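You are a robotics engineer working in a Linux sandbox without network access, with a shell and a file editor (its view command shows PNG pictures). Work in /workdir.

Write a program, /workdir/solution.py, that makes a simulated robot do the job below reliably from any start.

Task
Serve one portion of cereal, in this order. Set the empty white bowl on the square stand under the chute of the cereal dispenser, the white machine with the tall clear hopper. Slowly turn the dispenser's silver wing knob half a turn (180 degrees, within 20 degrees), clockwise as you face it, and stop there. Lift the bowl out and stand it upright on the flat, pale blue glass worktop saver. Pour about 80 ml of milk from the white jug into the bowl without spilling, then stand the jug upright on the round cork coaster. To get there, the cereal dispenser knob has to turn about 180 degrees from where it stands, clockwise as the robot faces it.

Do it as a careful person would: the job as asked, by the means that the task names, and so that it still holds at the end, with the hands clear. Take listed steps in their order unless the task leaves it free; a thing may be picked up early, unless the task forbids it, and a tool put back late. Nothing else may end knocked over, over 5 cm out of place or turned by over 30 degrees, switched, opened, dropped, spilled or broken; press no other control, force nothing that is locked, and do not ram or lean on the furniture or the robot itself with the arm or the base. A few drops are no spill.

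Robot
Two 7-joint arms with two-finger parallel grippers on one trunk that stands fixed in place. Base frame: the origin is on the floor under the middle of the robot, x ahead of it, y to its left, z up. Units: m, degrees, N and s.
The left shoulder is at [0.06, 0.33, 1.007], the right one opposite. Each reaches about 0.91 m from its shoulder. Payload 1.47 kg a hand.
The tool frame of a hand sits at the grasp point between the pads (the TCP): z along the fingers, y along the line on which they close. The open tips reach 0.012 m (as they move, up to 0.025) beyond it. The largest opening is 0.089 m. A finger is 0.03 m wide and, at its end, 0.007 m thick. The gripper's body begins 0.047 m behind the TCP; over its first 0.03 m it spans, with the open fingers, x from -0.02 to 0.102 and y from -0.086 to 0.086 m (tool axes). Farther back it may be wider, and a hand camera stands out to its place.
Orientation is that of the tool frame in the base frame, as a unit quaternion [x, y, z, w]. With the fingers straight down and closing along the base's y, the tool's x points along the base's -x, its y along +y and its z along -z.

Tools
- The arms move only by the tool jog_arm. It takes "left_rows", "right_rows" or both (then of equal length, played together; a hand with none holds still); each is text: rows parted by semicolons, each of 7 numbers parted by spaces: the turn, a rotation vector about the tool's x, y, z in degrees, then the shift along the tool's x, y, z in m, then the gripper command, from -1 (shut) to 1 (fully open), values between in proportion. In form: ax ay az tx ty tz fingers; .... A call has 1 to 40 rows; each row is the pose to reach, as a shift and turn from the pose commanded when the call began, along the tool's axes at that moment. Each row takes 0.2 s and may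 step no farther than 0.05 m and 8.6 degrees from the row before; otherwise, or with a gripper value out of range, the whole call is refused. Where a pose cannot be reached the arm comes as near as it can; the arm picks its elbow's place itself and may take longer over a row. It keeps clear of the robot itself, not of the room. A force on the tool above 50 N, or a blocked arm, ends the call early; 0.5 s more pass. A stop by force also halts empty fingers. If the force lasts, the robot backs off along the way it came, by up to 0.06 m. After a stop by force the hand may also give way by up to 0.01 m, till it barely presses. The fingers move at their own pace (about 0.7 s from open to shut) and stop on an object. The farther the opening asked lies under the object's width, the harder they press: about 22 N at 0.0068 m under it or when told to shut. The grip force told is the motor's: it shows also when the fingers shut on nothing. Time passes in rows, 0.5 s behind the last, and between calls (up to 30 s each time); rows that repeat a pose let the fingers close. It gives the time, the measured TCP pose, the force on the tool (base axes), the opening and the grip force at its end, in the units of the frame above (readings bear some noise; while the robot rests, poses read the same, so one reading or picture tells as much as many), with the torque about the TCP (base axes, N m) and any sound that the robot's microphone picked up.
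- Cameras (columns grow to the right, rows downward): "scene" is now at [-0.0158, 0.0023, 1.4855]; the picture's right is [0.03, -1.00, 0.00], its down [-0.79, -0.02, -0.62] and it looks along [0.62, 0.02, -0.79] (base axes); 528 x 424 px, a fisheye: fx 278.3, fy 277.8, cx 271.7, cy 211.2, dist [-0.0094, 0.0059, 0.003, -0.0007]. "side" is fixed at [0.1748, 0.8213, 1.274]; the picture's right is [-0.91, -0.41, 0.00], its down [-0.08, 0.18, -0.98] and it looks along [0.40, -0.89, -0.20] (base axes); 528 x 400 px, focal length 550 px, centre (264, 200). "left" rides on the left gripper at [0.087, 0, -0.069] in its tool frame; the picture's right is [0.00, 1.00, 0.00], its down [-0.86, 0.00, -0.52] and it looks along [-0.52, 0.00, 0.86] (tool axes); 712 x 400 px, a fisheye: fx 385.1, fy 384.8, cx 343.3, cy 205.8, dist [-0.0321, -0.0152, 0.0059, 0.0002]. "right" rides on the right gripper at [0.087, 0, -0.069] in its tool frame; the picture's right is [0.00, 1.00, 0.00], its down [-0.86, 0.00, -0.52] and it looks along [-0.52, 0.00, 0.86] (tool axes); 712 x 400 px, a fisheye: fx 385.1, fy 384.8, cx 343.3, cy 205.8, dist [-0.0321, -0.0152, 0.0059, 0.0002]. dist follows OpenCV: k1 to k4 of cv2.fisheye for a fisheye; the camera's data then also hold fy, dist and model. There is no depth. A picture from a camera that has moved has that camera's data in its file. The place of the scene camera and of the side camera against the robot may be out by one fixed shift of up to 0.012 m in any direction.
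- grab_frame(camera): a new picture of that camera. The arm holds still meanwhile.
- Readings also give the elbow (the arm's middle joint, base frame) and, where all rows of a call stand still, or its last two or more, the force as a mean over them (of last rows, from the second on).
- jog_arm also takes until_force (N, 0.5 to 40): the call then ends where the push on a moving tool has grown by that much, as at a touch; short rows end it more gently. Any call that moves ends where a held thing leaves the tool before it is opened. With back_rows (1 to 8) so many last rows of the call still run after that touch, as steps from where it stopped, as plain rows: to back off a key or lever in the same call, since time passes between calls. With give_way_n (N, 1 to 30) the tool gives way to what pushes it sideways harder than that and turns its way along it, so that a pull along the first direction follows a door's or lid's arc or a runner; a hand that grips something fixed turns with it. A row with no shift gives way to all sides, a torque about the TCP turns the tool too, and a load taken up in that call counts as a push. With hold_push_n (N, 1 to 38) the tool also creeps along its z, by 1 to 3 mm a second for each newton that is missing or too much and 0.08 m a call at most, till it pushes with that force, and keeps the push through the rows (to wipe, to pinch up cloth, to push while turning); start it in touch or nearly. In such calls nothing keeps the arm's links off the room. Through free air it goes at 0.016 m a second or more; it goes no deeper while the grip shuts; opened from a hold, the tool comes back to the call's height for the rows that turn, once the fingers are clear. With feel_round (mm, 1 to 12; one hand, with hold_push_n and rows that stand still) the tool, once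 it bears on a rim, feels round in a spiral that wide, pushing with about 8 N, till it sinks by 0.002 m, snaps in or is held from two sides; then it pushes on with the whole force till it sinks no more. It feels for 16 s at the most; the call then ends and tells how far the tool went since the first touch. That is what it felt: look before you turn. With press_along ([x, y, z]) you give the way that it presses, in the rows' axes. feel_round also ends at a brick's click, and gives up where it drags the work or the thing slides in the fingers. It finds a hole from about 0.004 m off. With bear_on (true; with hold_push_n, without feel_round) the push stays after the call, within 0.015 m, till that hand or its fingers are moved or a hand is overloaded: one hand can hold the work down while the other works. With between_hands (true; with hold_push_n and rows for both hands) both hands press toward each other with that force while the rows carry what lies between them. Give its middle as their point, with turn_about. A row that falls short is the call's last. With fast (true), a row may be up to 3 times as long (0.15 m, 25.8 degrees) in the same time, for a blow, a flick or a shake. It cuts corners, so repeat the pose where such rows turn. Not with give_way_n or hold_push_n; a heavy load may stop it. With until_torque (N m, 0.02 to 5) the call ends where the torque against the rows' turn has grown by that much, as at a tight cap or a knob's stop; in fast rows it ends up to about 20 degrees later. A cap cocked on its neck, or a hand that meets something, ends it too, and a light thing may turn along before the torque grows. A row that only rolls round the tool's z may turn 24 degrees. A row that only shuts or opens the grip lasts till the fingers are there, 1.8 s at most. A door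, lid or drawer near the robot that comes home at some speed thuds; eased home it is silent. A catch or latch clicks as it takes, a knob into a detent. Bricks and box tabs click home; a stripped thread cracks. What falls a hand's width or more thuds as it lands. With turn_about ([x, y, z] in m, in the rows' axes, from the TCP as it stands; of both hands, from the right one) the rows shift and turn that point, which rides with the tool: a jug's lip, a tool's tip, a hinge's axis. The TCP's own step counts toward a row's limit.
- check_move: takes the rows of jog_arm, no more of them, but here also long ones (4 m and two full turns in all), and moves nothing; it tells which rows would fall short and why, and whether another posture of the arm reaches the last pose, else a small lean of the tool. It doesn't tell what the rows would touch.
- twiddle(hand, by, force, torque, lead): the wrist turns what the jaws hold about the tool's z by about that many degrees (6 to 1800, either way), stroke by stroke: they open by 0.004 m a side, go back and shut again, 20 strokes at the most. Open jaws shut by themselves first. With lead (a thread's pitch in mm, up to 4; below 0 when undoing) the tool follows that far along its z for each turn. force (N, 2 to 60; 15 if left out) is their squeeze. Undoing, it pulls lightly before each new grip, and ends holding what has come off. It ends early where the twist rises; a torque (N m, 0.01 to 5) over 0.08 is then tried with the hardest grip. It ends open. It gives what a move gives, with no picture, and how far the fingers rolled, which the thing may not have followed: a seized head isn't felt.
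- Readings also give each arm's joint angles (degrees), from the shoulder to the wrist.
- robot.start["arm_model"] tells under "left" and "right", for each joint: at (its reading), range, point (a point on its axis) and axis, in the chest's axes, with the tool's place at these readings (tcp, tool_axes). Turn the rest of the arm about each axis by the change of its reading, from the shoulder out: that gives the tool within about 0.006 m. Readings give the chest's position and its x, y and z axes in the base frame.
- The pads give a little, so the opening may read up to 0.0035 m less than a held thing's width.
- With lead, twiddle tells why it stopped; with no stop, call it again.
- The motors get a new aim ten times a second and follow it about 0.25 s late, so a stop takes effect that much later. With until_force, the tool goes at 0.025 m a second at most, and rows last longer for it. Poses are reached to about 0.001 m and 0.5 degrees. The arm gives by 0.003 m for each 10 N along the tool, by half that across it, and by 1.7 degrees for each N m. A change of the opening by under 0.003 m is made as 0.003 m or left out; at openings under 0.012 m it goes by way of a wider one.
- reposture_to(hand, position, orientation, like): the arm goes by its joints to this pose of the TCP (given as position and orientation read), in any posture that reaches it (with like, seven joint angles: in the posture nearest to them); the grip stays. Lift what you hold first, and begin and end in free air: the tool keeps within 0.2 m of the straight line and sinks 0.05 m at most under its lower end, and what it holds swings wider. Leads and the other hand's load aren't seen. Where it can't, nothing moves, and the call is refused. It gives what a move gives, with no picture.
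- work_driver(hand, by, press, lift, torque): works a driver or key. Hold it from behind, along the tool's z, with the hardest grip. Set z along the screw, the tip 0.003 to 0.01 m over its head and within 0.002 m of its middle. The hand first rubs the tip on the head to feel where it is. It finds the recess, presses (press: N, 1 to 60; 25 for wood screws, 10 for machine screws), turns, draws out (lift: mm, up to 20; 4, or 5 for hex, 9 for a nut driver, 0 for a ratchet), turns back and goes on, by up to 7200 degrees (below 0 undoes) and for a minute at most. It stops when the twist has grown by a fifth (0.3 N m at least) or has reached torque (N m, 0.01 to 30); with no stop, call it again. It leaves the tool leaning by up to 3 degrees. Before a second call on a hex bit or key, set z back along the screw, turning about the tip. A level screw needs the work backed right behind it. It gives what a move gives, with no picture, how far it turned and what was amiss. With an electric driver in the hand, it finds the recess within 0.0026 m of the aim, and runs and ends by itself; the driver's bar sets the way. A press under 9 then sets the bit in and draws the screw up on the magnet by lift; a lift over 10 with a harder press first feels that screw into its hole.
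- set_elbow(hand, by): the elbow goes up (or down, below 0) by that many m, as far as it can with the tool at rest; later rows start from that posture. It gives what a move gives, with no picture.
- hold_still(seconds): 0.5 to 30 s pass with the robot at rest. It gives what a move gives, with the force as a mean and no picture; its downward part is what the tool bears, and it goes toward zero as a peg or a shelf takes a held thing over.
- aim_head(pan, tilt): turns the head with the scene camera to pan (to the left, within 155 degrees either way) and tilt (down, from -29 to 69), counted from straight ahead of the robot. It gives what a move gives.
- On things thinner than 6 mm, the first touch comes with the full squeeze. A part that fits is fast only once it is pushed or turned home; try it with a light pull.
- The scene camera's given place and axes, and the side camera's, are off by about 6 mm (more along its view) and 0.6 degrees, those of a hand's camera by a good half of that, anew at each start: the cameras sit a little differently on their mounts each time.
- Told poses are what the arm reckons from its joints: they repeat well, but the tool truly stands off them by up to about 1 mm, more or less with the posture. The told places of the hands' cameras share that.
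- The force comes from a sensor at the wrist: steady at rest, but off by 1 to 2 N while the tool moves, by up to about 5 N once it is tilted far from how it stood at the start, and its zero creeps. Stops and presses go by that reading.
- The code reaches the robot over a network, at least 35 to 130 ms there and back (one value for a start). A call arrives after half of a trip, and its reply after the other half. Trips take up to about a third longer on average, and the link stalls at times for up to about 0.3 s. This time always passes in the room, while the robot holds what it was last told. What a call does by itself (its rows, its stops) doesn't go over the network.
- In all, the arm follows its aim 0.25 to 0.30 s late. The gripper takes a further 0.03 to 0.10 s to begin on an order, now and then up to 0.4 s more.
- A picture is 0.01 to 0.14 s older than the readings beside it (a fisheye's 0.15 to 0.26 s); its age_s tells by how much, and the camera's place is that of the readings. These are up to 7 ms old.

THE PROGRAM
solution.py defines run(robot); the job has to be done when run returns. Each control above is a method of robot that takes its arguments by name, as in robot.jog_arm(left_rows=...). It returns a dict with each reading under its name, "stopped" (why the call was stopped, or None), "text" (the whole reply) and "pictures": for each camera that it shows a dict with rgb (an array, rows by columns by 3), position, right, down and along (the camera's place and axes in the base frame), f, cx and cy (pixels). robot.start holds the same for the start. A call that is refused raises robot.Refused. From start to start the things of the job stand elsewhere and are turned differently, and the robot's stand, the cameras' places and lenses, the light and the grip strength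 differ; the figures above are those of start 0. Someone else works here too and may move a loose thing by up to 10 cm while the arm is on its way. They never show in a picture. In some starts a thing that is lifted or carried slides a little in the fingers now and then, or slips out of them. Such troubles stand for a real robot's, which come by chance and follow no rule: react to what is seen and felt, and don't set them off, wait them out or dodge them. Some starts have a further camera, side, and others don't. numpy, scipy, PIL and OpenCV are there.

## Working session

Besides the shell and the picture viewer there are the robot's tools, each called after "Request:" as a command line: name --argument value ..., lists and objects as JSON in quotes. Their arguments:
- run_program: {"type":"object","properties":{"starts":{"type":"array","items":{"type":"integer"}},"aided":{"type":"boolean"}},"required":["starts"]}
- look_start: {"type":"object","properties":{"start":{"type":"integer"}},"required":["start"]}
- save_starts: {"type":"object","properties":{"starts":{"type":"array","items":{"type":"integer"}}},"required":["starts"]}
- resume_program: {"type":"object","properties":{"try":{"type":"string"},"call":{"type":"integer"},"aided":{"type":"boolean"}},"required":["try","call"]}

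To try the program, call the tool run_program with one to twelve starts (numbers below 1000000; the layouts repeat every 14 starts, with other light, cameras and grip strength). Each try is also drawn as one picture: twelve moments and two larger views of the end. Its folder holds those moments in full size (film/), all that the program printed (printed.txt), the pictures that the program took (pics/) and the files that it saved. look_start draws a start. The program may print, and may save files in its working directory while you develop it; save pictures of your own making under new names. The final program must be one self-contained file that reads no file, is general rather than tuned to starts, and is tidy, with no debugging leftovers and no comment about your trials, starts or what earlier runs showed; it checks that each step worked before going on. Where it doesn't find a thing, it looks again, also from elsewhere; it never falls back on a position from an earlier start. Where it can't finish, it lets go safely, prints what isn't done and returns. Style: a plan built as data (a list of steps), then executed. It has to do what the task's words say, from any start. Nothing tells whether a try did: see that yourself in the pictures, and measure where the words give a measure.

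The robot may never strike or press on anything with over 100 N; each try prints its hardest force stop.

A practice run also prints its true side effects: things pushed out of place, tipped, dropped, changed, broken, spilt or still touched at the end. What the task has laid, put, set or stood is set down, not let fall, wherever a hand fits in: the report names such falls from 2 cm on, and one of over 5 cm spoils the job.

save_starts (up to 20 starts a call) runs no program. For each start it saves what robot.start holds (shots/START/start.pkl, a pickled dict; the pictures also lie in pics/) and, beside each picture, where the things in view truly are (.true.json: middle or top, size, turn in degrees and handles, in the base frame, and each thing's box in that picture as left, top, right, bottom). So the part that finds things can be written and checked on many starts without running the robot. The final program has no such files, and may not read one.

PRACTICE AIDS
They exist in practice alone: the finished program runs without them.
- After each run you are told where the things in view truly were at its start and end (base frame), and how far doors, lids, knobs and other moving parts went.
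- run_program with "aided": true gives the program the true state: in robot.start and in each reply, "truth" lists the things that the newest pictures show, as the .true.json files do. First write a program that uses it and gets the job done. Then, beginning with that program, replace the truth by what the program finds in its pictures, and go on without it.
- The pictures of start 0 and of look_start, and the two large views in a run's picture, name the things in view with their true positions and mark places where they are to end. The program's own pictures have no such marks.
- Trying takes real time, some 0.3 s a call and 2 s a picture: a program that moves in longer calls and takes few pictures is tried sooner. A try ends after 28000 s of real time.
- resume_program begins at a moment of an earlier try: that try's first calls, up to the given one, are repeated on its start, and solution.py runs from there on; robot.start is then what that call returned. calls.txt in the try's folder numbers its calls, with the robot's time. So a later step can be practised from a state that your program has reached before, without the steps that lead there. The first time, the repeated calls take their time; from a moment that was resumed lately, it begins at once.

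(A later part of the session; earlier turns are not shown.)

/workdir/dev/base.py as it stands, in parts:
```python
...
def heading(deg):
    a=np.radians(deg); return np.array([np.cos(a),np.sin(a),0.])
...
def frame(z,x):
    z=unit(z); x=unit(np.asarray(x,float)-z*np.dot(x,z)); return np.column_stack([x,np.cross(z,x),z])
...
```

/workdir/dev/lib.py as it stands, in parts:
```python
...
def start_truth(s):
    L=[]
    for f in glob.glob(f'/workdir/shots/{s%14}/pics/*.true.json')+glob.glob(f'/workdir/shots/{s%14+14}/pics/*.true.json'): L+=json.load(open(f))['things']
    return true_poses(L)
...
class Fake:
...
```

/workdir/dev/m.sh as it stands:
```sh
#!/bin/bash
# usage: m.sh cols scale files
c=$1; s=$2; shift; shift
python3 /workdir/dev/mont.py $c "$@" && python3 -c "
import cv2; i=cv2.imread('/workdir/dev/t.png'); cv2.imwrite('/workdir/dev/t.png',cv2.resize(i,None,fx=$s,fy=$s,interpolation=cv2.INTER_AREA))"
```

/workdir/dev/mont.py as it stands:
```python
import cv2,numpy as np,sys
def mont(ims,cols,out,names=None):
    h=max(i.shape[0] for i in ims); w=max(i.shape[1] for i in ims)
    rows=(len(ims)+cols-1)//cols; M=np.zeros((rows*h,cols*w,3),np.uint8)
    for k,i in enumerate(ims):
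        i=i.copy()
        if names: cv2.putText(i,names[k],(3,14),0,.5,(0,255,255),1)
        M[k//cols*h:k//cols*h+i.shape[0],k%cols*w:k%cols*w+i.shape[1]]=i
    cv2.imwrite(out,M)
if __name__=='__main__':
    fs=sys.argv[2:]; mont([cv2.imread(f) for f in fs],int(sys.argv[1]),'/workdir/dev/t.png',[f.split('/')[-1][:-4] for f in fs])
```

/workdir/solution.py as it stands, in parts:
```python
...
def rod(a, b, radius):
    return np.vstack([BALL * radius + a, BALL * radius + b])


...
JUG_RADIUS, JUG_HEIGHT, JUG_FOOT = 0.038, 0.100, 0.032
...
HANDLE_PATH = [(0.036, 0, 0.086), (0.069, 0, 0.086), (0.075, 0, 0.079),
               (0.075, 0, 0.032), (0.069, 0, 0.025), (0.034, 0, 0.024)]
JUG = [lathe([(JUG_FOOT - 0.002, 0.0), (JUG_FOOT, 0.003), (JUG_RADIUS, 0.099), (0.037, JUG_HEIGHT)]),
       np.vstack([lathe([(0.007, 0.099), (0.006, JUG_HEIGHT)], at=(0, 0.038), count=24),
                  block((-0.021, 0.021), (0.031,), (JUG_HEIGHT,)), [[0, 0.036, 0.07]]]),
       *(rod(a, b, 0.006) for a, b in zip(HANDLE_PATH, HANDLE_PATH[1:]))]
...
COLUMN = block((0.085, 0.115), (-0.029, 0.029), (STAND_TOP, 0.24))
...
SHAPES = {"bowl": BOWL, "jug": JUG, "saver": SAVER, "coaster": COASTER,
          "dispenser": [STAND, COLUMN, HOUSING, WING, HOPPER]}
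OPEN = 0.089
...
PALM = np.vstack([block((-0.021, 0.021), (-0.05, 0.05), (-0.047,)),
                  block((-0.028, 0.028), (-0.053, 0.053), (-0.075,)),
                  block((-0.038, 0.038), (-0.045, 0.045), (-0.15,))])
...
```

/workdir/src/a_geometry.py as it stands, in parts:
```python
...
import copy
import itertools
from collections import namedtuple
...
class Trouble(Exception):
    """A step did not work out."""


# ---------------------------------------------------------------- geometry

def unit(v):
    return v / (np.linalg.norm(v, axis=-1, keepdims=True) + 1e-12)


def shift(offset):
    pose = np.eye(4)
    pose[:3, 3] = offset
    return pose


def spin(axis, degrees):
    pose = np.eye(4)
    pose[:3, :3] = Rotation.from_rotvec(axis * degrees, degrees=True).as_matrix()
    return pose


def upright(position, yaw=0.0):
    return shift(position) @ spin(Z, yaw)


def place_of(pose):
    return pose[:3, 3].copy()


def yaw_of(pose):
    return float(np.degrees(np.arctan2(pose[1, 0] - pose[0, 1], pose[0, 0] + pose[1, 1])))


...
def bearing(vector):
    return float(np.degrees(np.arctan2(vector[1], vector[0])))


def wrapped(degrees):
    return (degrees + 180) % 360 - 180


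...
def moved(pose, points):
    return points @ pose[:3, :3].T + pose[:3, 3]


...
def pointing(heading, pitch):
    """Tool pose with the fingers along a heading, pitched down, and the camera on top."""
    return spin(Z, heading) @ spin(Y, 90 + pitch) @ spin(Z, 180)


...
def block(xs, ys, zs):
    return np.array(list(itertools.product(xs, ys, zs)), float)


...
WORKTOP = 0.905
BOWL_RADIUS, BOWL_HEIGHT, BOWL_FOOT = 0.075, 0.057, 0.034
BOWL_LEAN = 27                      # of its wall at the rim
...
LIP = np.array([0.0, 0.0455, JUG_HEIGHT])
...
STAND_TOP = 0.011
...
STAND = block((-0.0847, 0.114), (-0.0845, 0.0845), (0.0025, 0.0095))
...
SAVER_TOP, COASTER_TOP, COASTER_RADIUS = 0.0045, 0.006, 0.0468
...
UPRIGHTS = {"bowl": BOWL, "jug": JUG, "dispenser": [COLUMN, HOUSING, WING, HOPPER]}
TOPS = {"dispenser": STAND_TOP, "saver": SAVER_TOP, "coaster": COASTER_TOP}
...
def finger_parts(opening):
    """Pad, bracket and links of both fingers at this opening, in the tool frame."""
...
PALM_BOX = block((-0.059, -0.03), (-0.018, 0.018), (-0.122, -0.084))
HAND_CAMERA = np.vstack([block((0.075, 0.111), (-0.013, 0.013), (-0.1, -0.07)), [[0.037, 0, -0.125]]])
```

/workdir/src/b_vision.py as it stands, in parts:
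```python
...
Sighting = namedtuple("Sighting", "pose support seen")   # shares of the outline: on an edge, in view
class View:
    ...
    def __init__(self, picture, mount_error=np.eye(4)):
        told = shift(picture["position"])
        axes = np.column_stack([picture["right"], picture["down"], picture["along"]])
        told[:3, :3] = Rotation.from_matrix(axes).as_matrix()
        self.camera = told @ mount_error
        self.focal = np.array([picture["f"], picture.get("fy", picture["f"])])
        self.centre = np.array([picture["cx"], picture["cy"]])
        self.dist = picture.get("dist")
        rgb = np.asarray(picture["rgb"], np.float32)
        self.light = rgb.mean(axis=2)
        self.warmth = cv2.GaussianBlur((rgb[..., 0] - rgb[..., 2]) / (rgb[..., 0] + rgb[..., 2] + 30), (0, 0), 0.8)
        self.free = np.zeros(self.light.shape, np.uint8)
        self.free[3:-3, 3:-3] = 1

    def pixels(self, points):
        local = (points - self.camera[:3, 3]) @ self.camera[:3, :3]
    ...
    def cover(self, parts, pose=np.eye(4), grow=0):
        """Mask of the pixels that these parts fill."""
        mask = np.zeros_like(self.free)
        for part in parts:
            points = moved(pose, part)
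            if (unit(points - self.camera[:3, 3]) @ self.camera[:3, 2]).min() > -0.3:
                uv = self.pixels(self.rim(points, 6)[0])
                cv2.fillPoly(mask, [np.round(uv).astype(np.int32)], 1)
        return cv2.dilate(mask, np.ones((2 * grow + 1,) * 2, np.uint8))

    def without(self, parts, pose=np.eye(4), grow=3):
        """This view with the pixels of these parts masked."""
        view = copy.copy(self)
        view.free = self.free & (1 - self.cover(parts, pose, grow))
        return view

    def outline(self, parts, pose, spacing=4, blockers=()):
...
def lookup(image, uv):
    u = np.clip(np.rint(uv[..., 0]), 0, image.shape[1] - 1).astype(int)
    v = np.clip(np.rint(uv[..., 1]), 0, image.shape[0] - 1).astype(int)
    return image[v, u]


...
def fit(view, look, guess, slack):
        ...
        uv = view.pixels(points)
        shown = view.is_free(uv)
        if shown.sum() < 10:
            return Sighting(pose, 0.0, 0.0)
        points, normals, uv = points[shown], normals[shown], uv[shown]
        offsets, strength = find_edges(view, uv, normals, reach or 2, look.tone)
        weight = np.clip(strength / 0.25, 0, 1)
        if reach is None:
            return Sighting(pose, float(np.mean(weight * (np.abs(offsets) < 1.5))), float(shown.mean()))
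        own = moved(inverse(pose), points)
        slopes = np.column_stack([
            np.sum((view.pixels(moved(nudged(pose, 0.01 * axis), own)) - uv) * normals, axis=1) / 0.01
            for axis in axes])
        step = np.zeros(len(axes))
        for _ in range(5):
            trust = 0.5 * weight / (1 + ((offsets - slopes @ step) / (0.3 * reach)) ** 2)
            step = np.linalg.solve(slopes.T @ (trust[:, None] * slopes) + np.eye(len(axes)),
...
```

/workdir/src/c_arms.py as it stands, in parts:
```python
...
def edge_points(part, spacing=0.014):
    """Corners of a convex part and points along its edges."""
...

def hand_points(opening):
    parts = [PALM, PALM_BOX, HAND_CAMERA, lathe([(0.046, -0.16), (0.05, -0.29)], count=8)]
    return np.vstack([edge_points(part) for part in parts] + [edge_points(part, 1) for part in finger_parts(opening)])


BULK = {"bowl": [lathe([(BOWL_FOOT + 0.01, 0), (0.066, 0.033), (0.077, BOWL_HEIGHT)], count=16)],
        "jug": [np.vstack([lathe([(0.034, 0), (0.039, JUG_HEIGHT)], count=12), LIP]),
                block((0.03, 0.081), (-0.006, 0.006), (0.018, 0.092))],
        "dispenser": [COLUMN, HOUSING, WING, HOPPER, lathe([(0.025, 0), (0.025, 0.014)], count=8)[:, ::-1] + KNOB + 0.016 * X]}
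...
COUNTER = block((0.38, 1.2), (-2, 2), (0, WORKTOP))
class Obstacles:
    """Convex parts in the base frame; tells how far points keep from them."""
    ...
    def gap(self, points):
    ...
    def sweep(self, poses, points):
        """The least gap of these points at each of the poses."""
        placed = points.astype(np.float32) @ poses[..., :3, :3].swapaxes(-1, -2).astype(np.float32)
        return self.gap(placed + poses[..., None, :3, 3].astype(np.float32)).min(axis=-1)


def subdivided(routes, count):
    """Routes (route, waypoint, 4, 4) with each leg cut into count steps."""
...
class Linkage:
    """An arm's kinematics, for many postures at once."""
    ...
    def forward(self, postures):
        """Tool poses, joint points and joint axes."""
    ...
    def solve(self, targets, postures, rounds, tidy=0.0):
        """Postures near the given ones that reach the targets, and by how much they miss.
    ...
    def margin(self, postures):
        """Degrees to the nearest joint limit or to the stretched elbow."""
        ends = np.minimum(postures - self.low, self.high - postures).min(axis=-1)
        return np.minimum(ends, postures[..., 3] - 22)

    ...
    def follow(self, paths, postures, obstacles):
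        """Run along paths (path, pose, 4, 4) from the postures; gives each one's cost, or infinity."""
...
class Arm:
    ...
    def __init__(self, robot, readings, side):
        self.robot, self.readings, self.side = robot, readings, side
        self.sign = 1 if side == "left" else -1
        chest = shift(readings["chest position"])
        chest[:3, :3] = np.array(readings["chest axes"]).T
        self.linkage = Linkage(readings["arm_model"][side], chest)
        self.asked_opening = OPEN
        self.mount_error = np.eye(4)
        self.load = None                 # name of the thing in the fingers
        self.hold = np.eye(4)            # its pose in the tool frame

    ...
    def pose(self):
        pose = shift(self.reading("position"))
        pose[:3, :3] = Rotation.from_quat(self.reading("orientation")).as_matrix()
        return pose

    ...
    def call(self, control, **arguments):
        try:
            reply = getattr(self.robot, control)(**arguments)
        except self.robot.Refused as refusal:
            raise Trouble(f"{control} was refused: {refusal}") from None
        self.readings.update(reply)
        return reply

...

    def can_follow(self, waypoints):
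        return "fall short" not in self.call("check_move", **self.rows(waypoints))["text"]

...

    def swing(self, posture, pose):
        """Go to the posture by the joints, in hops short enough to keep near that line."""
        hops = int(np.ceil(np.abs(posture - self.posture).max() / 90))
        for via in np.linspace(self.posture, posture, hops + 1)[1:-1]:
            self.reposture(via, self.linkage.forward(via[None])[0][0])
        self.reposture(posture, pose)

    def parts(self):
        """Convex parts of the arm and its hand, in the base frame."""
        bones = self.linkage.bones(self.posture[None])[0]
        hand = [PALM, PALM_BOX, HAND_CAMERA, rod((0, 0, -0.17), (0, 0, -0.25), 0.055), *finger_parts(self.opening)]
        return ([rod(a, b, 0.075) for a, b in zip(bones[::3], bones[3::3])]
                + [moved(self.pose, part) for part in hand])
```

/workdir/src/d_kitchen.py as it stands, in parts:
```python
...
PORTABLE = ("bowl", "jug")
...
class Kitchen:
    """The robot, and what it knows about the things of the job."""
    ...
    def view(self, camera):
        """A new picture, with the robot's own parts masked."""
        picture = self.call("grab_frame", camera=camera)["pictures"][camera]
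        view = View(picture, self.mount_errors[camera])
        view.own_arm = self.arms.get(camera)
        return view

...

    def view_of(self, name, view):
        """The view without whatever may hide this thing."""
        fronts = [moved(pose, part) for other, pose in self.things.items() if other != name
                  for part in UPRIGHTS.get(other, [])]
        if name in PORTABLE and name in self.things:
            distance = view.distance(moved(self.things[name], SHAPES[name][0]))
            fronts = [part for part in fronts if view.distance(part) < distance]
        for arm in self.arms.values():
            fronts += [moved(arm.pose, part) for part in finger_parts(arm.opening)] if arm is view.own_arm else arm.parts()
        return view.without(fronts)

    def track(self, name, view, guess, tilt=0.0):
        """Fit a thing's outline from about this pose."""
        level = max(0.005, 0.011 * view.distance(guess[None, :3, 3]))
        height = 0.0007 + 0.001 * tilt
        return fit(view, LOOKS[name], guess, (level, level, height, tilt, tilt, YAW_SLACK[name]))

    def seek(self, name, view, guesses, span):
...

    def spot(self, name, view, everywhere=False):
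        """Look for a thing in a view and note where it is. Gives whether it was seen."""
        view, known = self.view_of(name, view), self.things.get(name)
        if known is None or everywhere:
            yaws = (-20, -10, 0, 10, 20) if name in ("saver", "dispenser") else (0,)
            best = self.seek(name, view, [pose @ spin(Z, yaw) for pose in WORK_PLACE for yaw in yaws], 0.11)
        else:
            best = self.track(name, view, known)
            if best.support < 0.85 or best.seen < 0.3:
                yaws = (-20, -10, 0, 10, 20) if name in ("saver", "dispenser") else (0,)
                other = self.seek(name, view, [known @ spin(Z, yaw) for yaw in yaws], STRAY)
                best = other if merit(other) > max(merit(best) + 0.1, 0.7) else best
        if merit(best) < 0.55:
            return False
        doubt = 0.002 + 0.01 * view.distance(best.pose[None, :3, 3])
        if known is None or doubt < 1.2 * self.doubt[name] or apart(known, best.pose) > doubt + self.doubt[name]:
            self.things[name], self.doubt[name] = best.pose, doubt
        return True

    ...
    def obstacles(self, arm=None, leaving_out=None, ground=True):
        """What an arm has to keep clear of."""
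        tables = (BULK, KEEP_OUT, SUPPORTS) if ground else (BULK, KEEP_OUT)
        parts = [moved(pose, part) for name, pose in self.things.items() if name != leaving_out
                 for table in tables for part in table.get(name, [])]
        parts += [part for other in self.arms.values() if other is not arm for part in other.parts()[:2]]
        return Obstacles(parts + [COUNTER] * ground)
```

View /workdir/dev/t.png

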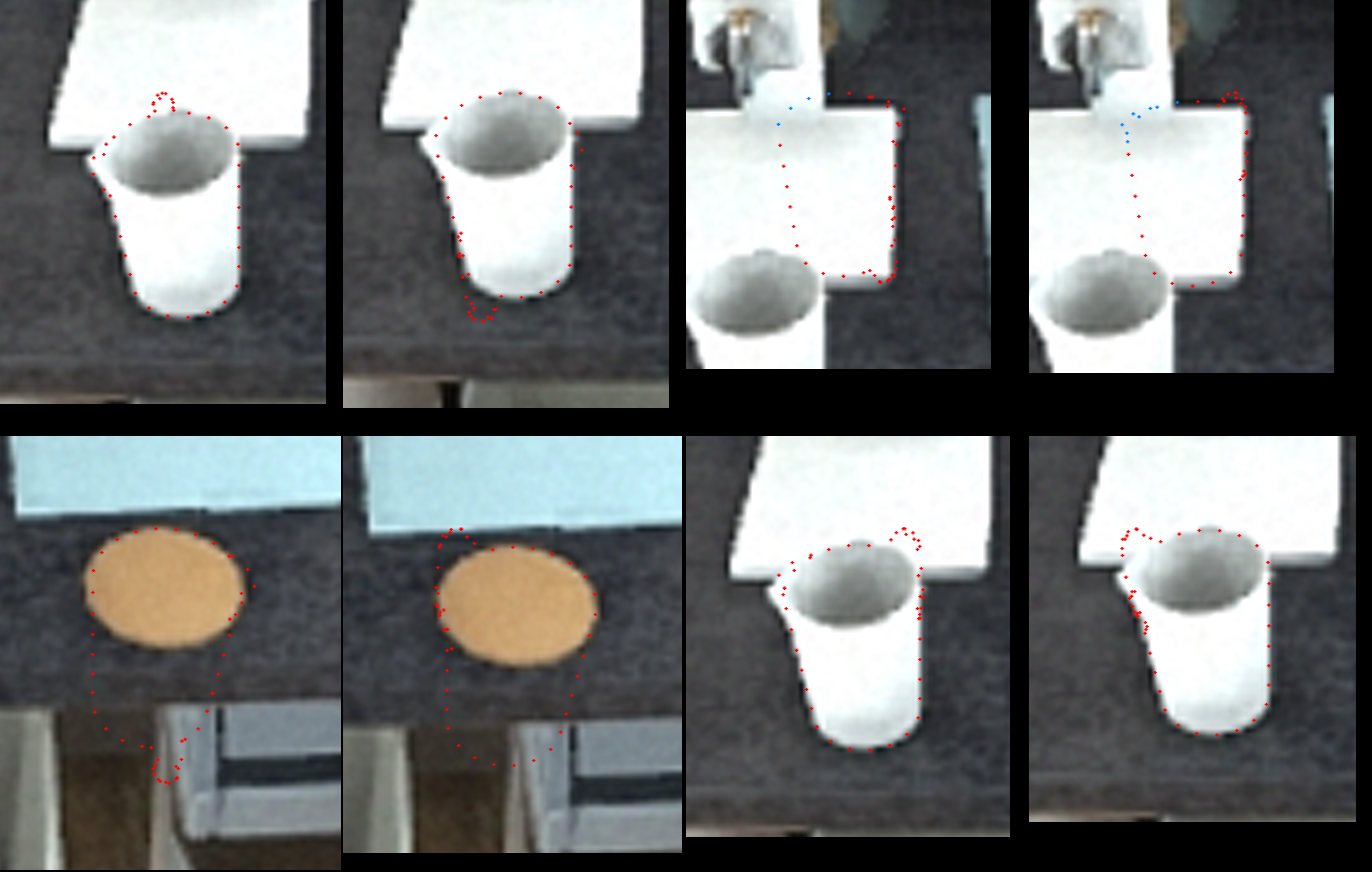

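```bash
cd /workdir && python3 - <<'E'
s=open('src/b_vision.py').read()
s=s.replace('''        self.free[3:-3, 3:-3] = 1
''','''        self.free[3:-3, 3:-3] = 1
        self.pale = np.zeros_like(self.free)         # where a white thing need not stand out
''')
s=s.replace('''            return Sighting(pose, float(np.mean(weight * (np.abs(offsets) < 1.5))), float(shown.mean()))''','''            hits = weight * (np.abs(offsets) < 1.5)
            counted = np.where(lookup(view.pale, uv + 2 * normals), hits, 1).sum()
            return Sighting(pose, float(hits.sum() / (counted + 1)), float(counted / len(shown)))''')
s=s.replace('''        return cv2.dilate(mask, np.ones((2 * grow + 1,) * 2, np.uint8))''','''        return (cv2.dilate if grow > 0 else cv2.erode)(mask, np.ones((2 * abs(grow) + 1,) * 2, np.uint8))''')
s=s.replace('''    def without(self, parts, pose=np.eye(4), grow=3):
        """This view with the pixels of these parts masked."""
        view = copy.copy(self)
        view.free = self.free & (1 - self.cover(parts, pose, grow))
        return view
''','''    def without(self, fronts, backs=()):
        """This view with the parts in front masked, and the edges of those behind."""
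        view = copy.copy(self)
        view.free = self.free & (1 - self.cover(fronts, grow=3))
        for part in backs:
            view.free &= 1 - self.cover([part], grow=2) + self.cover([part], grow=-2)
        return view
''')
open('src/b_vision.py','w').write(s)
s=open('src/d_kitchen.py').read()
s=s.replace('''        return view.without(fronts)
''','''        flats = {other: moved(pose, SHAPES[other][0]) for other, pose in self.things.items()
                 if other in TOPS and other != name}
        view = view.without(fronts, flats.values())
        if "dispenser" in flats:
            view.pale = view.cover([flats["dispenser"], moved(self.things["dispenser"], COLUMN)])
        return view
''')
s=s.replace('''        """A new picture, with the robot's own parts masked."""
''','')
open('src/d_kitchen.py','w').write(s)
s=open('src/c_arms.py').read()
s=s.replace('''        self.mount_error = np.eye(4)
''','')
s=s.replace('''        self.hold = np.eye(4)            # its pose in the tool frame''','''        self.grip = None                 # how they hold it''')
open('src/c_arms.py','w').write(s)
E
python3 dev/t13.py | grep scene
cat > dev/t15.py <<'E'
from lib import *
O=Obstacles([JUG[1]]+[rod(a,b,.006) for a,b in zip(HANDLE_PATH,HANDLE_PATH[1:])]); B=Obstacles(JUG[:1])
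for head in (42,138,222,318):
    row=[]
    for pitch in (45,50,55,65,78,90,102,115):
        G=shift((0,0,JUG_HEIGHT-.024))@pointing(head,pitch)@shift(-Z*np.interp(abs(pitch-90),(20,45),(0,.005)))
        g=[]
        for o in (.073,OPEN):
            pts=np.vstack([edge_points(p,.002) for p in finger_parts(o)+[PALM]])
            g.append(O.sweep(np.array([G@shift(-Z*b) for b in np.linspace(0,.05*(o==OPEN),6)]),pts).min())
        row.append((pitch,round(1000*min(g)),round(1000*B.sweep(G[None],np.vstack([block(np.linspace(-.021,.021,15),np.linspace(-.05,.05,15),(-.047,))]))[0])))
    print(head,row)
for head in (20,25,30,35,40,45):
    G=shift((0,0,.055))@pointing(head,15)@shift(-Z*.004)
    print(head,[round(1000*O.sweep(G[None],np.vstack([edge_points(p,.002) for p in finger_parts(o)+[PALM]]))[0]) for o in(.072,OPEN)],end='; ')
E
python3 dev/t15.py
```

```text
21 scene ['save [-1 13] 0', 'disp [ 2 10] 1', 'coas [ 0 11] 0', 'bowl [-2  9] 0', 'jug [-4 10] -5'] 5.0
22 scene ['save [16 15] -0', 'disp [22 19] -0', 'coas [14 12] 0', 'bowl [15 23] 0', 'jug [13 15] -2'] 4.6
23 scene ['save [  7 -11] -0', 'disp [21 -8] 2', 'coas [  6 -10] 0', 'bowl [15  2] 0', 'jug [ 7 -6] -4'] 4.4
24 scene ['save [0 4] 0', 'disp [6 2] 1', 'coas [2 3] 0', 'bowl [0 1] 0', 'jug [0 3] 1'] 4.5
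25 scene ['save [32  5] 0', 'disp [41  8] -0', 'coas [29  2] 0', 'bowl [32 15] 0', 'jug [26  6] -1'] 4.5
26 scene ['save [ 20 -13] -1', 'disp [29 -7] -0', 'coas [ 20 -10] 0', 'bowl [27 -2] 0', 'jug [21 -7] -2'] 4.6
42 [(45, 2, 9), (50, 1, 9), (55, 1, 9), (65, 0, 11), (78, -1, 18), (90, -1, 23), (102, 0, 18), (115, -1, 11)]
138 [(45, -1, 9), (50, 1, 9), (55, 1, 9), (65, 0, 11), (78, -1, 18), (90, -1, 23), (102, 0, 18), (115, -1, 11)]
222 [(45, -1, 9), (50, 0, 9), (55, -1, 9), (65, -1, 11), (78, 0, 18), (90, -1, 23), (102, -1, 18), (115, 0, 11)]
318 [(45, 0, 9), (50, 0, 9), (55, -1, 9), (65, -1, 11), (78, 0, 18), (90, -1, 23), (102, -1, 18), (115, 0, 11)]
20 [3, 11]; 25 [4, 13]; 30 [6, 14]; 35 [7, 15]; 40 [8, 14]; 45 [8, 13]; 
```

```bash
cd /workdir && python3 - <<'E'
s=open('src/d_kitchen.py').read()
a=s.index("    def view_of"); b=s.index("    def track")
s=s[:a]+'''    def view_of(self, name, view):
        """The view without whatever may hide this thing or be mistaken for it."""
        others = {other: pose for other, pose in self.things.items() if other != name}
        fronts = [moved(pose, part) for other, pose in others.items() for part in UPRIGHTS.get(other, [])]
        backs = [moved(pose, SHAPES[other][0]) for other, pose in others.items() if other in TOPS]
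        if name in PORTABLE and name in self.things:
            distance = view.distance(moved(self.things[name], SHAPES[name][0]))
            backs += [part for part in fronts if view.distance(part) >= distance]
            fronts = [part for part in fronts if view.distance(part) < distance]
        for arm in self.arms.values():
            fronts += arm.finger_parts() if arm is view.own_arm else arm.parts()
        view = view.without(fronts, backs)
        if "dispenser" in others:
            view.pale = view.cover([STAND, COLUMN], others["dispenser"])
        return view

'''+s[b:]
s=s.replace('''        view, known = self.view_of(name, view), self.things.get(name)
        if known is None or everywhere:
            yaws = (-20, -10, 0, 10, 20) if name in ("saver", "dispenser") else (0,)
''','''        view, known = self.view_of(name, view), self.things.get(name)
        yaws = (-20, -10, 0, 10, 20) if name in ("saver", "dispenser") else (0,)
        if known is None:
''').replace('''                yaws = (-20, -10, 0, 10, 20) if name in ("saver", "dispenser") else (0,)
                other''','''                other''').replace(", everywhere=False","")
s=s.replace("return Obstacles(parts + [COUNTER] * ground)","return Obstacles(parts + [COUNTER] * ground)")
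open('src/d_kitchen.py','w').write(s)
s=open('src/c_arms.py').read()
a=s.index("    def can_follow")
s=s[:a]+'''    def swing(self, posture, pose):
        """Go to the posture by the joints, in hops short enough to keep near that line."""
        hops = int(np.ceil(np.abs(posture - self.posture).max() / 80 + 1e-6))
        vias = np.linspace(self.posture, posture, hops + 1)[1:]
        for via, tool in zip(vias, [*self.linkage.forward(vias)[0][:-1], pose]):
            reply = self.call("reposture_to", hand=self.side, position=place_of(tool).tolist(), like=via.tolist(),
                              orientation=Rotation.from_matrix(tool[:3, :3]).as_quat().tolist())
            if reply["stopped"]:
                raise Trouble(f"the {self.side} arm {reply['stopped']}")

    def finger_parts(self):
        return [moved(self.pose, part) for part in finger_parts(self.opening)]

    def parts(self):
        """Convex parts of the arm and its hand, in the base frame."""
        bones = self.linkage.bones(self.posture[None])[0]
        hand = [PALM, PALM_BOX, HAND_CAMERA, rod((0, 0, -0.17), (0, 0, -0.25), 0.055)]
        return ([moved(self.pose, part) for part in hand] + self.finger_parts()
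                + [rod(a, b, 0.075) for a, b in zip(bones[::3], bones[3::3])])
'''
s=s.replace('''def hand_points(opening):''','''@functools.lru_cache
def hand_points(opening):''')
open('src/c_arms.py','w').write(s)
s=open('src/a_geometry.py').read()
s=s.replace("import itertools","import functools\nimport itertools",1)
open('src/a_geometry.py','w').write(s)
E
cat > src/e_routes.py <<'E'


# ---------------------------------------------------------------- choosing grips and ways

# tool: the tool's pose in the thing's frame. opening: of the fingers on their way in.
# width: what they read when they hold it. back: how far they draw back to be clear of it.
Grip = namedtuple("Grip", "tool opening width back cost")
Goal = namedtuple("Goal", "pose cost")
Way = namedtuple("Way", "cost grip errand path posture")

LIFT = 0.014
REST_POSTURE = np.array([-25.0, -45, -20, 140, 30, 50, -55])


def rim_grip(sweep, side):
    """The bowl's wall between the fingers, which come along it."""
    wall = shift((0.0735, 0, BOWL_HEIGHT)) @ spin(Y, BOWL_LEAN) @ shift(-0.007 * Z)
    return Grip(wall @ spin(X, 180 + sweep) @ spin(Z, side), 0.024, 0.0065, 0.05, abs(sweep) / 12)


def top_grip(heading, pitch):
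    """The jug from above, between its spout and its handle."""
    stand_off = np.interp(abs(pitch - 90), (20, 45), (0, 0.005))
    tool = shift((JUG_HEIGHT - 0.024) * Z) @ pointing(heading, pitch) @ shift(-stand_off * Z)
    return Grip(tool, OPEN, 0.073, 0.07, abs(pitch - 70) / 12)


def side_grip(heading):
    """The jug round its middle, from the side that rises when it pours."""
    return Grip(shift(0.055 * Z) @ pointing(heading, 15) @ shift(-0.004 * Z), OPEN, 0.072, 0.08, abs(heading - 35) / 4)


CARRYING_GRIPS = {"bowl": [rim_grip(sweep, side) for sweep in (0, -18, 18, -35, 35) for side in (90, -90)],
                  "jug": [top_grip(heading, pitch) for heading in (42, 138, 222, 318)
                          for pitch in (48, 58, 70, 85, 100, 115)]}
POURING_GRIPS = [side_grip(heading) for heading in (27, 35, 43)]

# While the jug tilts, its lip nears the bowl's middle and sinks: tilt, distance, height over the bowl's foot.
POURING_ARC = np.array([(0, 0.097, 0.118), (20, 0.064, 0.128), (35, 0.04, 0.123), (50, 0.028, 0.113), (76, 0.024, 0.092)])


def pouring(bowl, heading, tilt):
    """The jug's pose at this tilt, when it pours into the bowl along the heading."""
    distance, height = (np.interp(tilt, POURING_ARC[:, 0], column) for column in POURING_ARC.T[1:])
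    return upright(place_of(bowl), heading - 90) @ shift((0, -distance, height)) @ spin(X, -tilt) @ shift(-LIP)


def way_in(tool, back):
    """Tool poses high over, near to and at a grip."""
    high = tool @ shift(-(back + 0.06) * Z)
    high[2, 3] = max(high[2, 3], WORKTOP + 0.16)
    return [high, tool @ shift(-back * Z), tool]


def haul(start, goal, turn, bend):
    """A thing's poses on a low, bent way that turns it in the middle: out, half way, in, over the goal, on it."""
    a, b, yaw = place_of(start), place_of(goal), yaw_of(start)
    a[2] = b[2] = max(b[2], WORKTOP + COASTER_TOP, min(a[2] - LIFT, WORKTOP + STAND_TOP)) + LIFT
    leg = unit(b - a) * min(0.11, np.linalg.norm(b - a) / 2.5)
    out, into = a + moved(spin(Z, bend), leg), b - moved(spin(Z, -bend), leg)
    return [upright(out, yaw), upright((out + into) / 2, yaw + turn / 2), upright(into, yaw + turn),
            upright(b, yaw + turn), goal]


def lifted(pose):
    return upright((*pose[:2, 3], max(pose[2, 3], WORKTOP + COASTER_TOP) + LIFT), yaw_of(pose))


def squeeze_cost(gaps):
    return np.where(gaps > 0.002, 700 * np.maximum(0.02 - gaps, 0), np.inf)


def end_costs(arm, room, grip, poses):
    """How tight and how far out it is to take or leave a thing at each of these poses."""
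    ways = np.array([way_in(pose @ grip.tool, grip.back) for pose in poses])
    stretch = np.linalg.norm(ways[:, 2, :3, 3] - 0.247 * ways[:, 2, :3, 2] - arm.linkage.points[0], axis=1)
    awkward = 60 * np.maximum(stretch - 0.58, 0) + 60 * np.maximum(0.33 - stretch, 0) + np.where(stretch > 0.7, np.inf, 0)
    return squeeze_cost(room.sweep(ways, hand_points(grip.opening)).min(axis=1)) + awkward


def swing_gaps(arm, room, postures):
    """The least gap that hand and arm keep on a swing by the joints to each of these postures."""
    vias = np.linspace(arm.posture, postures, 14, axis=1)[:, 1:].reshape(-1, 7)
    hand = room.sweep(arm.linkage.forward(vias)[0], hand_points(OPEN)[::2])
    links = room.gap(arm.linkage.bones(vias)).min(axis=1) - Linkage.LINK_RADIUS
    return np.minimum(hand, links).reshape(len(postures), -1).min(axis=1)


def postures_for(kitchen, arm, routes):
    """For each route of tool poses, the cost of following it and the best posture to begin in."""
    room = kitchen.obstacles(arm)
    if arm.load:
        room = kitchen.obstacles(arm, leaving_out=arm.load)
        postures = np.tile(arm.posture, (len(routes), 1))
        return arm.linkage.follow(subdivided(routes, 4), postures, room), postures
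    seeds = np.array([[arm.posture, *arm.linkage.seeds(route[0])] for route in routes])
    owners = np.repeat(np.arange(len(routes)), seeds.shape[1])
    postures, miss = arm.linkage.solve(routes[owners, 0], seeds.reshape(-1, 7), 22, tidy=0.15)
    costs = np.full(len(postures), np.inf)
    alive = np.flatnonzero((miss < 0.002) & (arm.linkage.margin(postures) > 5))
    if len(alive):
        costs[alive] = (arm.linkage.follow(subdivided(routes, 4)[owners[alive]], postures[alive], room)
                        + 0.01 * np.abs(postures[alive] - arm.posture).max(axis=1))
    alive = np.flatnonzero(np.isfinite(costs))
    if len(alive):
        costs[alive] += squeeze_cost(swing_gaps(arm, room, postures[alive]) - 0.012)
    best = costs.reshape(len(routes), -1).argmin(axis=1) + np.arange(len(routes)) * seeds.shape[1]
    return costs[best], postures[best]


def rough_ways(kitchen, arm, name, grips, goals, errands):
    """All combinations of grip, goal and way whose two ends leave room for the hand, the likeliest first."""
    room, thing = kitchen.obstacles(arm, leaving_out=name), kitchen.things[name]
    starts = [thing @ spin(Z, yaw) for yaw in (range(0, 360, 20) if name == "bowl" and not arm.load else (0,))]
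    options = []
    for grip in [arm.grip] if arm.load else grips:
        picks = np.zeros(1) if arm.load else end_costs(arm, room, grip, starts) + grip.cost
        places = end_costs(arm, room, grip, [goal.pose for goal in goals]) + [goal.cost for goal in goals]
        for i, j in np.argwhere(np.isfinite(picks[:, None] + places)):
            for key, errand in errands.items():
                turn = wrapped(yaw_of(goals[j].pose) - yaw_of([starts[i], *errand][-1]))
                for turn, bend in itertools.product({turn, turn - 360 * np.sign(turn)}, (0, 40, -40, 75, -75)):
                    if abs(turn) < 250:
                        cost = picks[i] + places[j] + abs(turn) / 50 + abs(bend) / 25
                        options.append((cost, grip, key, starts[i], goals[j].pose, turn, bend))
    return sorted(options, key=lambda option: option[0])


def choose_way(kitchen, arm, name, grips, goals, errands=None):
    """The best way for an arm to bring a thing to one of the goals, by one of the errands (lists of poses)."""
    errands = errands or {None: []}
    options = rough_ways(kitchen, arm, name, grips, goals, errands)
    room, air = (kitchen.obstacles(arm, leaving_out=name, ground=ground) for ground in (True, False))
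    load = np.vstack([edge_points(part, 0.03) for part in BULK[name]])
    best = Way(np.inf, None, None, None, None)
    for first in range(0, min(len(options), 1200), 40):
        batch = options[first:first + 40]
        if best.cost < batch[0][0] + 8 + first / 20:
            break
        ways, routes = [], []
        for cost, grip, key, start, goal, turn, bend in batch:
            path = [start, start if arm.load else lifted(start), *errands[key]]
            path = np.array(path + haul(path[-1], goal, turn, bend))
            carried = subdivided(path[None], 4)[0]
            cost += squeeze_cost(air.sweep(carried[4:-4], load).min() + 0.004)
            cost += squeeze_cost(room.sweep(carried[4:-4] @ grip.tool, hand_points(grip.width)).min())
            if cost < best.cost:
                tools = list(path @ grip.tool)
                coming = [] if arm.load else way_in(tools[0], grip.back)[:2]
                routes.append(coming + tools + way_in(tools[-1], grip.back)[1::-1])
                ways.append(Way(cost, grip, key, path, None))
        if ways:
            for way, cost, posture in zip(ways, *postures_for(kitchen, arm, np.array(routes))):
                if way.cost + cost < best.cost:
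                    best = way._replace(cost=way.cost + cost, posture=posture)
    if best.grip is None:
        raise NoWay(f"the {arm.side} arm has no clear way with the {name}")
    return best


def parking_places(kitchen):
    """Near the saver's front right corner, best with the spout towards the saver's middle."""
    return [Goal(kitchen.things["saver"] @ upright((x, y, SAVER_TOP), -13 + turn), cost + (abs(turn) / 14) ** 1.6)
            for x, y, cost in ((-0.085, -0.15, 0), (-0.05, -0.15, 2), (-0.095, -0.11, 4))
            for turn in (0, -12, 12, -25, 25, -60, 60, -100, 100)]


def stand_places(kitchen):
    return [Goal(kitchen.things["dispenser"] @ upright((-0.004, 0, STAND_TOP), yaw), 0) for yaw in range(0, 360, 10)]


def saver_places(kitchen):
    return [Goal(kitchen.things["saver"] @ upright((x, y, SAVER_TOP), yaw), cost)
            for x, y, cost in ((-0.01, 0.02, 0), (-0.01, 0.06, 6), (0.03, 0.02, 8)) for yaw in range(0, 360, 20)]


def coaster_places(kitchen):
    return [Goal(kitchen.things["coaster"] @ upright((0, 0, COASTER_TOP), yaw), 0) for yaw in range(0, 360, 15)]


def pouring_errands(kitchen):
    tilts = (0, 20, 35, 52, 70, 52, 35, 20, 0)
    return {heading: [pouring(kitchen.things["bowl"], heading, tilt) for tilt in tilts] for heading in range(45, 136, 15)}
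E
python3 - <<'E'
s=open('/workdir/src/a_geometry.py').read()
s=s.replace('''    """A step did not work out."""
''','''    """A step did not work out."""


class NoWay(Trouble):
    """An arm cannot do this from where the things stand."""
''')
open('/workdir/src/a_geometry.py','w').write(s)
s=open('/workdir/src/d_kitchen.py').read()
s=s.replace("other.parts()[:2]]","other.parts()[:4]]")
open('/workdir/src/d_kitchen.py','w').write(s)
E
cat >> dev/lib.py <<'E'
def set_posture(arm,q):
    T=arm.linkage.forward(np.array(q,float)[None])[0][0]
    arm.readings.update({f'{arm.side}_position':place_of(T),f'{arm.side}_orientation':Rotation.from_matrix(T[:3,:3]).as_quat(),f'{arm.side}_joint angles':list(q)})
def rest_pose(arm): return shift((.33,arm.sign*.5,1.2))@pointing(0,38)
def sim_kitchen(s):
    k=Kitchen(Fake(pickle.load(open(f'/workdir/shots/{s}/start.pkl','rb')))); k.things=start_truth(s)
    for a in k.arms.values(): set_posture(a,a.linkage.solve(rest_pose(a)[None],REST_POSTURE[None],20)[0][0])
    return k
def describe(w):
    G=w.grip.tool; a,b=w.path[0]@G,w.path[-1]@G
    f=lambda T:f"({bearing(T[:3,2]):.0f},{np.degrees(-np.arcsin(T[2,2])):.0f},{'up' if T[2,0]>.2 else 'dn' if T[2,0]<-.2 else 'lv'})"
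    return f"c{w.cost:.0f} g{w.grip.cost:.1f} e{w.errand} {f(a)}>{f(b)} yaw{yaw_of(w.path[-1]):.0f} q{w.posture.round().astype(int).tolist()}"
E
cat > dev/t16.py <<'E'
from lib import *
for s in range(int(sys.argv[1]),14,2):
    k=sim_kitchen(s); L,R=k.arms['left'],k.arms['right']
    if s==0: print(L.posture)
    for arm,n,grips,goals,er in((R,'jug',None,parking_places,None),(L,'bowl',None,stand_places,None),(R,'bowl',None,saver_places,None),(R,'jug',POURING_GRIPS,coaster_places,pouring_errands)):
        t=time.time()
        try:
            w=choose_way(k,arm,n,grips or CARRYING_GRIPS[n],goals(k),er and er(k)); k.things[n]=w.path[-1]
            print(s,n,f'{time.time()-t:.1f}s',describe(w))
        except NoWay as e: print(s,e,f'{time.time()-t:.1f}s'); break
E
export OPENBLAS_NUM_THREADS=1; python3 dev/t16.py 0 > /tmp/a.txt 2>&1 & python3 dev/t16.py 1 > /tmp/b.txt 2>&1; wait; cat /tmp/a.txt /tmp/b.txt
```

```text
[-31.2715 -60.3383 -13.3133 142.819   24.5583  57.7517 -48.0814]
0 jug 1.2s c4 g0.0 eNone (3,70,up)>(31,70,up) yaw-11 q[-55, -36, 79, 98, 29, 71, 19]
0 bowl 1.4s c30 g2.9 eNone (17,47,dn)>(7,47,dn) yaw130 q[10, -8, -2, 126, -39, 28, -84]
0 bowl 1.3s c28 g2.9 eNone (-7,47,dn)>(-35,47,dn) yaw-158 q[31, 4, 7, 110, -46, 43, -65]
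0 jug 3.4s c19 g0.0 e90 (24,15,up)>(65,15,up) yaw30 q[-10, -13, -36, 136, 83, 60, -122]
2 jug 1.1s c4 g0.0 eNone (-23,70,up)>(-53,70,up) yaw-11 q[45, 7, 7, 89, -20, 79, 78]
2 bowl 1.5s c30 g2.9 eNone (17,47,dn)>(7,47,dn) yaw130 q[-4, -7, 1, 126, -29, 21, -100]
2 bowl 1.2s c28 g2.9 eNone (-7,47,dn)>(-35,47,dn) yaw-158 q[27, -2, 6, 117, -45, 38, -69]
2 jug 2.8s c17 g0.0 e90 (24,15,up)>(50,15,up) yaw15 q[-27, -4, -27, 128, 83, 71, -123]
4 jug 1.1s c3 g0.0 eNone (39,70,up)>(31,70,up) yaw-11 q[18, -13, 17, 114, 6, 58, -6]
4 bowl 1.3s c29 g2.9 eNone (37,47,dn)>(7,47,dn) yaw130 q[6, -37, -8, 148, -46, 41, -75]
4 bowl 1.0s c28 g2.9 eNone (-7,47,dn)>(-15,47,dn) yaw-138 q[39, 10, 4, 102, -46, 48, -63]
4 jug 3.4s c20 g0.0 e90 (24,15,up)>(65,15,up) yaw30 q[5, -25, -41, 143, 82, 46, -121]
6 jug 1.0s c5 g0.0 eNone (16,70,up)>(19,70,up) yaw-23 q[-43, -33, 69, 107, 29, 67, 4]
6 bowl 1.4s c29 g2.9 eNone (37,47,dn)>(7,47,dn) yaw130 q[9, -38, 4, 147, -41, 48, -66]
6 bowl 1.1s c28 g2.9 eNone (-7,47,dn)>(-35,47,dn) yaw-158 q[27, -2, 6, 117, -45, 38, -69]
6 jug 2.7s c17 g0.0 e90 (12,15,up)>(50,15,up) yaw15 q[-3, -21, -39, 141, 89, 43, -123]
8 jug 1.0s c7 g0.0 eNone (61,70,up)>(-53,70,up) yaw-11 q[31, -7, 4, 109, 11, 61, -30]
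8 bowl 1.6s c30 g2.9 eNone (57,47,dn)>(7,47,dn) yaw130 q[-7, -29, 33, 134, -30, 66, -47]
8 bowl 1.0s c28 g2.9 eNone (-7,47,dn)>(-15,47,dn) yaw-138 q[39, 10, 4, 101, -46, 48, -63]
8 jug 3.3s c20 g0.0 e90 (24,15,up)>(65,15,up) yaw30 q[5, -25, -41, 143, 82, 46, -121]
10 jug 0.9s c25 g0.0 eNone (44,70,up)>(102,70,up) yaw-36 q[37, 10, 8, 89, -2, 61, 2]
10 bowl 1.3s c28 g2.9 eNone (37,47,dn)>(7,47,dn) yaw130 q[-5, -15, -1, 132, -43, 32, -76]
10 bowl 0.9s c28 g2.9 eNone (-7,47,dn)>(-15,47,dn) yaw-138 q[39, 10, 4, 102, -46, 48, -63]
10 jug 5.9s c30 g2.0 e90 (7,15,up)>(73,15,up) yaw30 q[47, -60, -49, 168, 37, -30, -73]
12 jug 1.1s c7 g0.0 eNone (43,70,up)>(-53,70,up) yaw-11 q[9, -23, 10, 123, 14, 62, -29]
12 bowl 1.5s c29 g2.9 eNone (37,47,dn)>(7,47,dn) yaw130 q[-3, -39, 27, 144, -26, 50, -66]
12 bowl 1.2s c28 g2.9 eNone (-7,47,dn)>(-35,47,dn) yaw-158 q[27, -2, 6, 117, -45, 38, -69]
12 jug 3.3s c20 g0.0 e90 (24,15,up)>(65,15,up) yaw30 q[-27, -4, -27, 129, 83, 71, -123]
1 jug 1.2s c7 g0.0 eNone (59,70,up)>(-53,70,up) yaw-11 q[25, 2, 5, 98, 11, 63, -33]
1 bowl 1.4s c30 g2.9 eNone (57,47,dn)>(7,47,dn) yaw130 q[-6, -32, 14, 141, -38, 55, -56]
1 bowl 1.1s c28 g2.9 eNone (-7,47,dn)>(-15,47,dn) yaw-138 q[39, 10, 4, 102, -46, 48, -63]
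1 jug 3.5s c20 g0.0 e90 (24,15,up)>(80,15,up) yaw45 q[5, -25, -41, 143, 82, 46, -121]
3 jug 1.2s c5 g1.0 eNone (87,58,up)>(31,58,up) yaw-11 q[23, 7, 7, 97, 29, 61, -68]
3 bowl 1.3s c29 g2.9 eNone (37,47,dn)>(7,47,dn) yaw130 q[-3, -19, -1, 135, -43, 34, -75]
3 bowl 1.0s c28 g2.9 eNone (-7,47,dn)>(-15,47,dn) yaw-138 q[39, 10, 4, 102, -46, 48, -63]
3 jug 3.8s c20 g0.0 e90 (24,15,up)>(65,15,up) yaw30 q[5, -25, -41, 143, 82, 46, -121]
5 jug 1.4s c21 g1.0 eNone (37,58,up)>(-89,58,up) yaw49 q[18, -9, 16, 118, 6, 39, -7]
5 bowl 1.4s c30 g2.9 eNone (17,47,dn)>(7,47,dn) yaw130 q[5, -11, -3, 130, -35, 24, -93]
5 bowl 1.1s c28 g2.9 eNone (-7,47,dn)>(-35,47,dn) yaw-158 q[31, 4, 7, 110, -46, 43, -65]
5 the right arm has no clear way with the jug 0.0s
7 jug 1.0s c9 g1.0 eNone (53,58,up)>(-53,58,up) yaw-11 q[-23, 3, 57, 106, 12, 43, -27]
7 bowl 1.3s c29 g2.9 eNone (37,47,dn)>(7,47,dn) yaw130 q[-5, -26, -8, 142, -42, 30, -84]
7 bowl 0.9s c30 g2.9 eNone (-7,47,dn)>(-15,47,dn) yaw-138 q[35, 17, 5, 92, -45, 47, -67]
7 jug 2.8s c18 g0.0 e90 (24,15,up)>(50,15,up) yaw15 q[-2, -12, -33, 136, 91, 51, -123]
9 jug 1.0s c7 g0.0 eNone (54,70,up)>(-53,70,up) yaw-11 q[24, -8, 4, 109, 11, 61, -30]
9 bowl 1.4s c28 g2.9 eNone (17,47,dn)>(7,47,dn) yaw130 q[27, -39, -8, 149, -46, 42, -74]
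9 bowl 1.2s c28 g2.9 eNone (-7,47,dn)>(-35,47,dn) yaw-158 q[32, 4, 7, 110, -46, 43, -65]
9 jug 3.2s c19 g0.0 e90 (24,15,up)>(65,15,up) yaw30 q[-10, -13, -36, 136, 83, 60, -122]
11 jug 1.0s c4 g1.0 eNone (52,58,up)>(31,58,up) yaw-11 q[44, -1, -6, 110, 11, 41, -21]
11 bowl 1.2s c29 g2.9 eNone (17,47,dn)>(7,47,dn) yaw130 q[-12, -8, 2, 129, -16, 17, -118]
11 bowl 1.1s c32 g2.9 eNone (-7,47,dn)>(-15,47,dn) yaw-138 q[40, 25, 5, 82, -45, 52, -66]
11 jug 2.6s c18 g0.0 e90 (24,15,up)>(65,15,up) yaw30 q[15, -20, -39, 140, 94, 39, -125]
13 jug 1.1s c26 g0.0 eNone (28,70,up)>(67,70,up) yaw-71 q[32, 6, 9, 94, -6, 61, 15]
13 bowl 1.4s c29 g2.9 eNone (37,47,dn)>(7,47,dn) yaw130 q[4, -33, -9, 145, -46, 37, -77]
13 bowl 1.0s c30 g2.9 eNone (-7,47,dn)>(-15,47,dn) yaw-138 q[35, 17, 5, 92, -45, 47, -67]
13 jug 6.7s c32 g2.0 e60 (-28,15,up)>(-32,15,up) yaw-75 q[-78, -60, 64, 154, -35, -25, 83]
```

```bash
cd /workdir && cat > dev/t17.py <<'E'
from lib import *
O={n:Obstacles([p]) for n,p in zip(['col','hous','wing','hop','disc'],BULK['dispenser'])}
for sweep in (0,18,35,50):
  for side in (90,-90):
    g=rim_grip(sweep,side); row=[]
    for az in (70,80,90,100,110,120,130,140):
        T=upright((-.004,0,STAND_TOP),az)@g.tool; P=np.array([T,shift(LIFT*Z)@T,T@shift(-.025*Z),T@shift(-.05*Z)])
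        gs={n:o.sweep(P,hand_points(.024)).min() for n,o in O.items()}; n=min(gs,key=gs.get); row.append(f"{az}:{gs[n]*1000:.0f}{n[:3]}")
    print(sweep,side,'cam x %.2f'%T[0,0],' '.join(row))
E
python3 dev/t17.py; sed -i 's/sweep in (0,18,35,50)/sweep in (-18,-35,-50)/' dev/t17.py; python3 dev/t17.py; ls runs/004_start0/pics | grep side; dev/m.sh 2 1.5 runs/004_start0/pics/04[14]_side.png
```

```text
0 90 cam x 0.64 70:-1hou 80:2hou 90:5hou 100:2hou 110:-1hou 120:-1hou 130:2hou 140:-2dis
0 -90 cam x -0.64 70:-1hou 80:2hou 90:5hou 100:2hou 110:-1hou 120:-1hou 130:2hou 140:-2dis
18 90 cam x 0.72 70:-8hou 80:-3hou 90:2hou 100:5hou 110:4hou 120:2hou 130:-1hou 140:-2hou
18 -90 cam x -0.72 70:-8hou 80:-3hou 90:2hou 100:5hou 110:4hou 120:2hou 130:-1hou 140:-2hou
35 90 cam x 0.73 70:-10hou 80:-3hou 90:-2hou 100:4hou 110:8hou 120:8hou 130:7hou 140:5hou
35 -90 cam x -0.73 70:-10hou 80:-3hou 90:-2hou 100:4hou 110:8hou 120:8hou 130:7hou 140:5hou
50 90 cam x 0.68 70:-14col 80:-5hou 90:0hou 100:5hou 110:7hou 120:11hou 130:12hou 140:11hou
50 -90 cam x -0.68 70:-14col 80:-5hou 90:0hou 100:5hou 110:7hou 120:11hou 130:12hou 140:11hou
-18 90 cam x 0.50 70:4hou 80:5hou 90:2hou 100:1hou 110:1hou 120:-3hou 130:0hou 140:-1win
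-18 -90 cam x -0.50 70:4hou 80:5hou 90:2hou 100:1hou 110:1hou 120:-3hou 130:0hou 140:-1win
-35 90 cam x 0.33 70:8hou 80:4hou 90:3hou 100:-1hou 110:2hou 120:4hou 130:-0dis 140:2win
-35 -90 cam x -0.33 70:8hou 80:4hou 90:3hou 100:-1hou 110:2hou 120:4hou 130:-0dis 140:2win
-50 90 cam x 0.15 70:7hou 80:5hou 90:1hou 100:6hou 110:6dis 120:4dis 130:2win 140:-3win
-50 -90 cam x -0.15 70:7hou 80:5hou 90:1hou 100:6hou 110:6dis 120:4dis 130:2win 140:-3win
000_side.json
000_side.png
041_side.json
041_side.png
043_side.json
043_side.png
065_side.json
065_side.png
067_side.json
067_side.png
070_side.json
070_side.png
072_side.json
072_side.png
```

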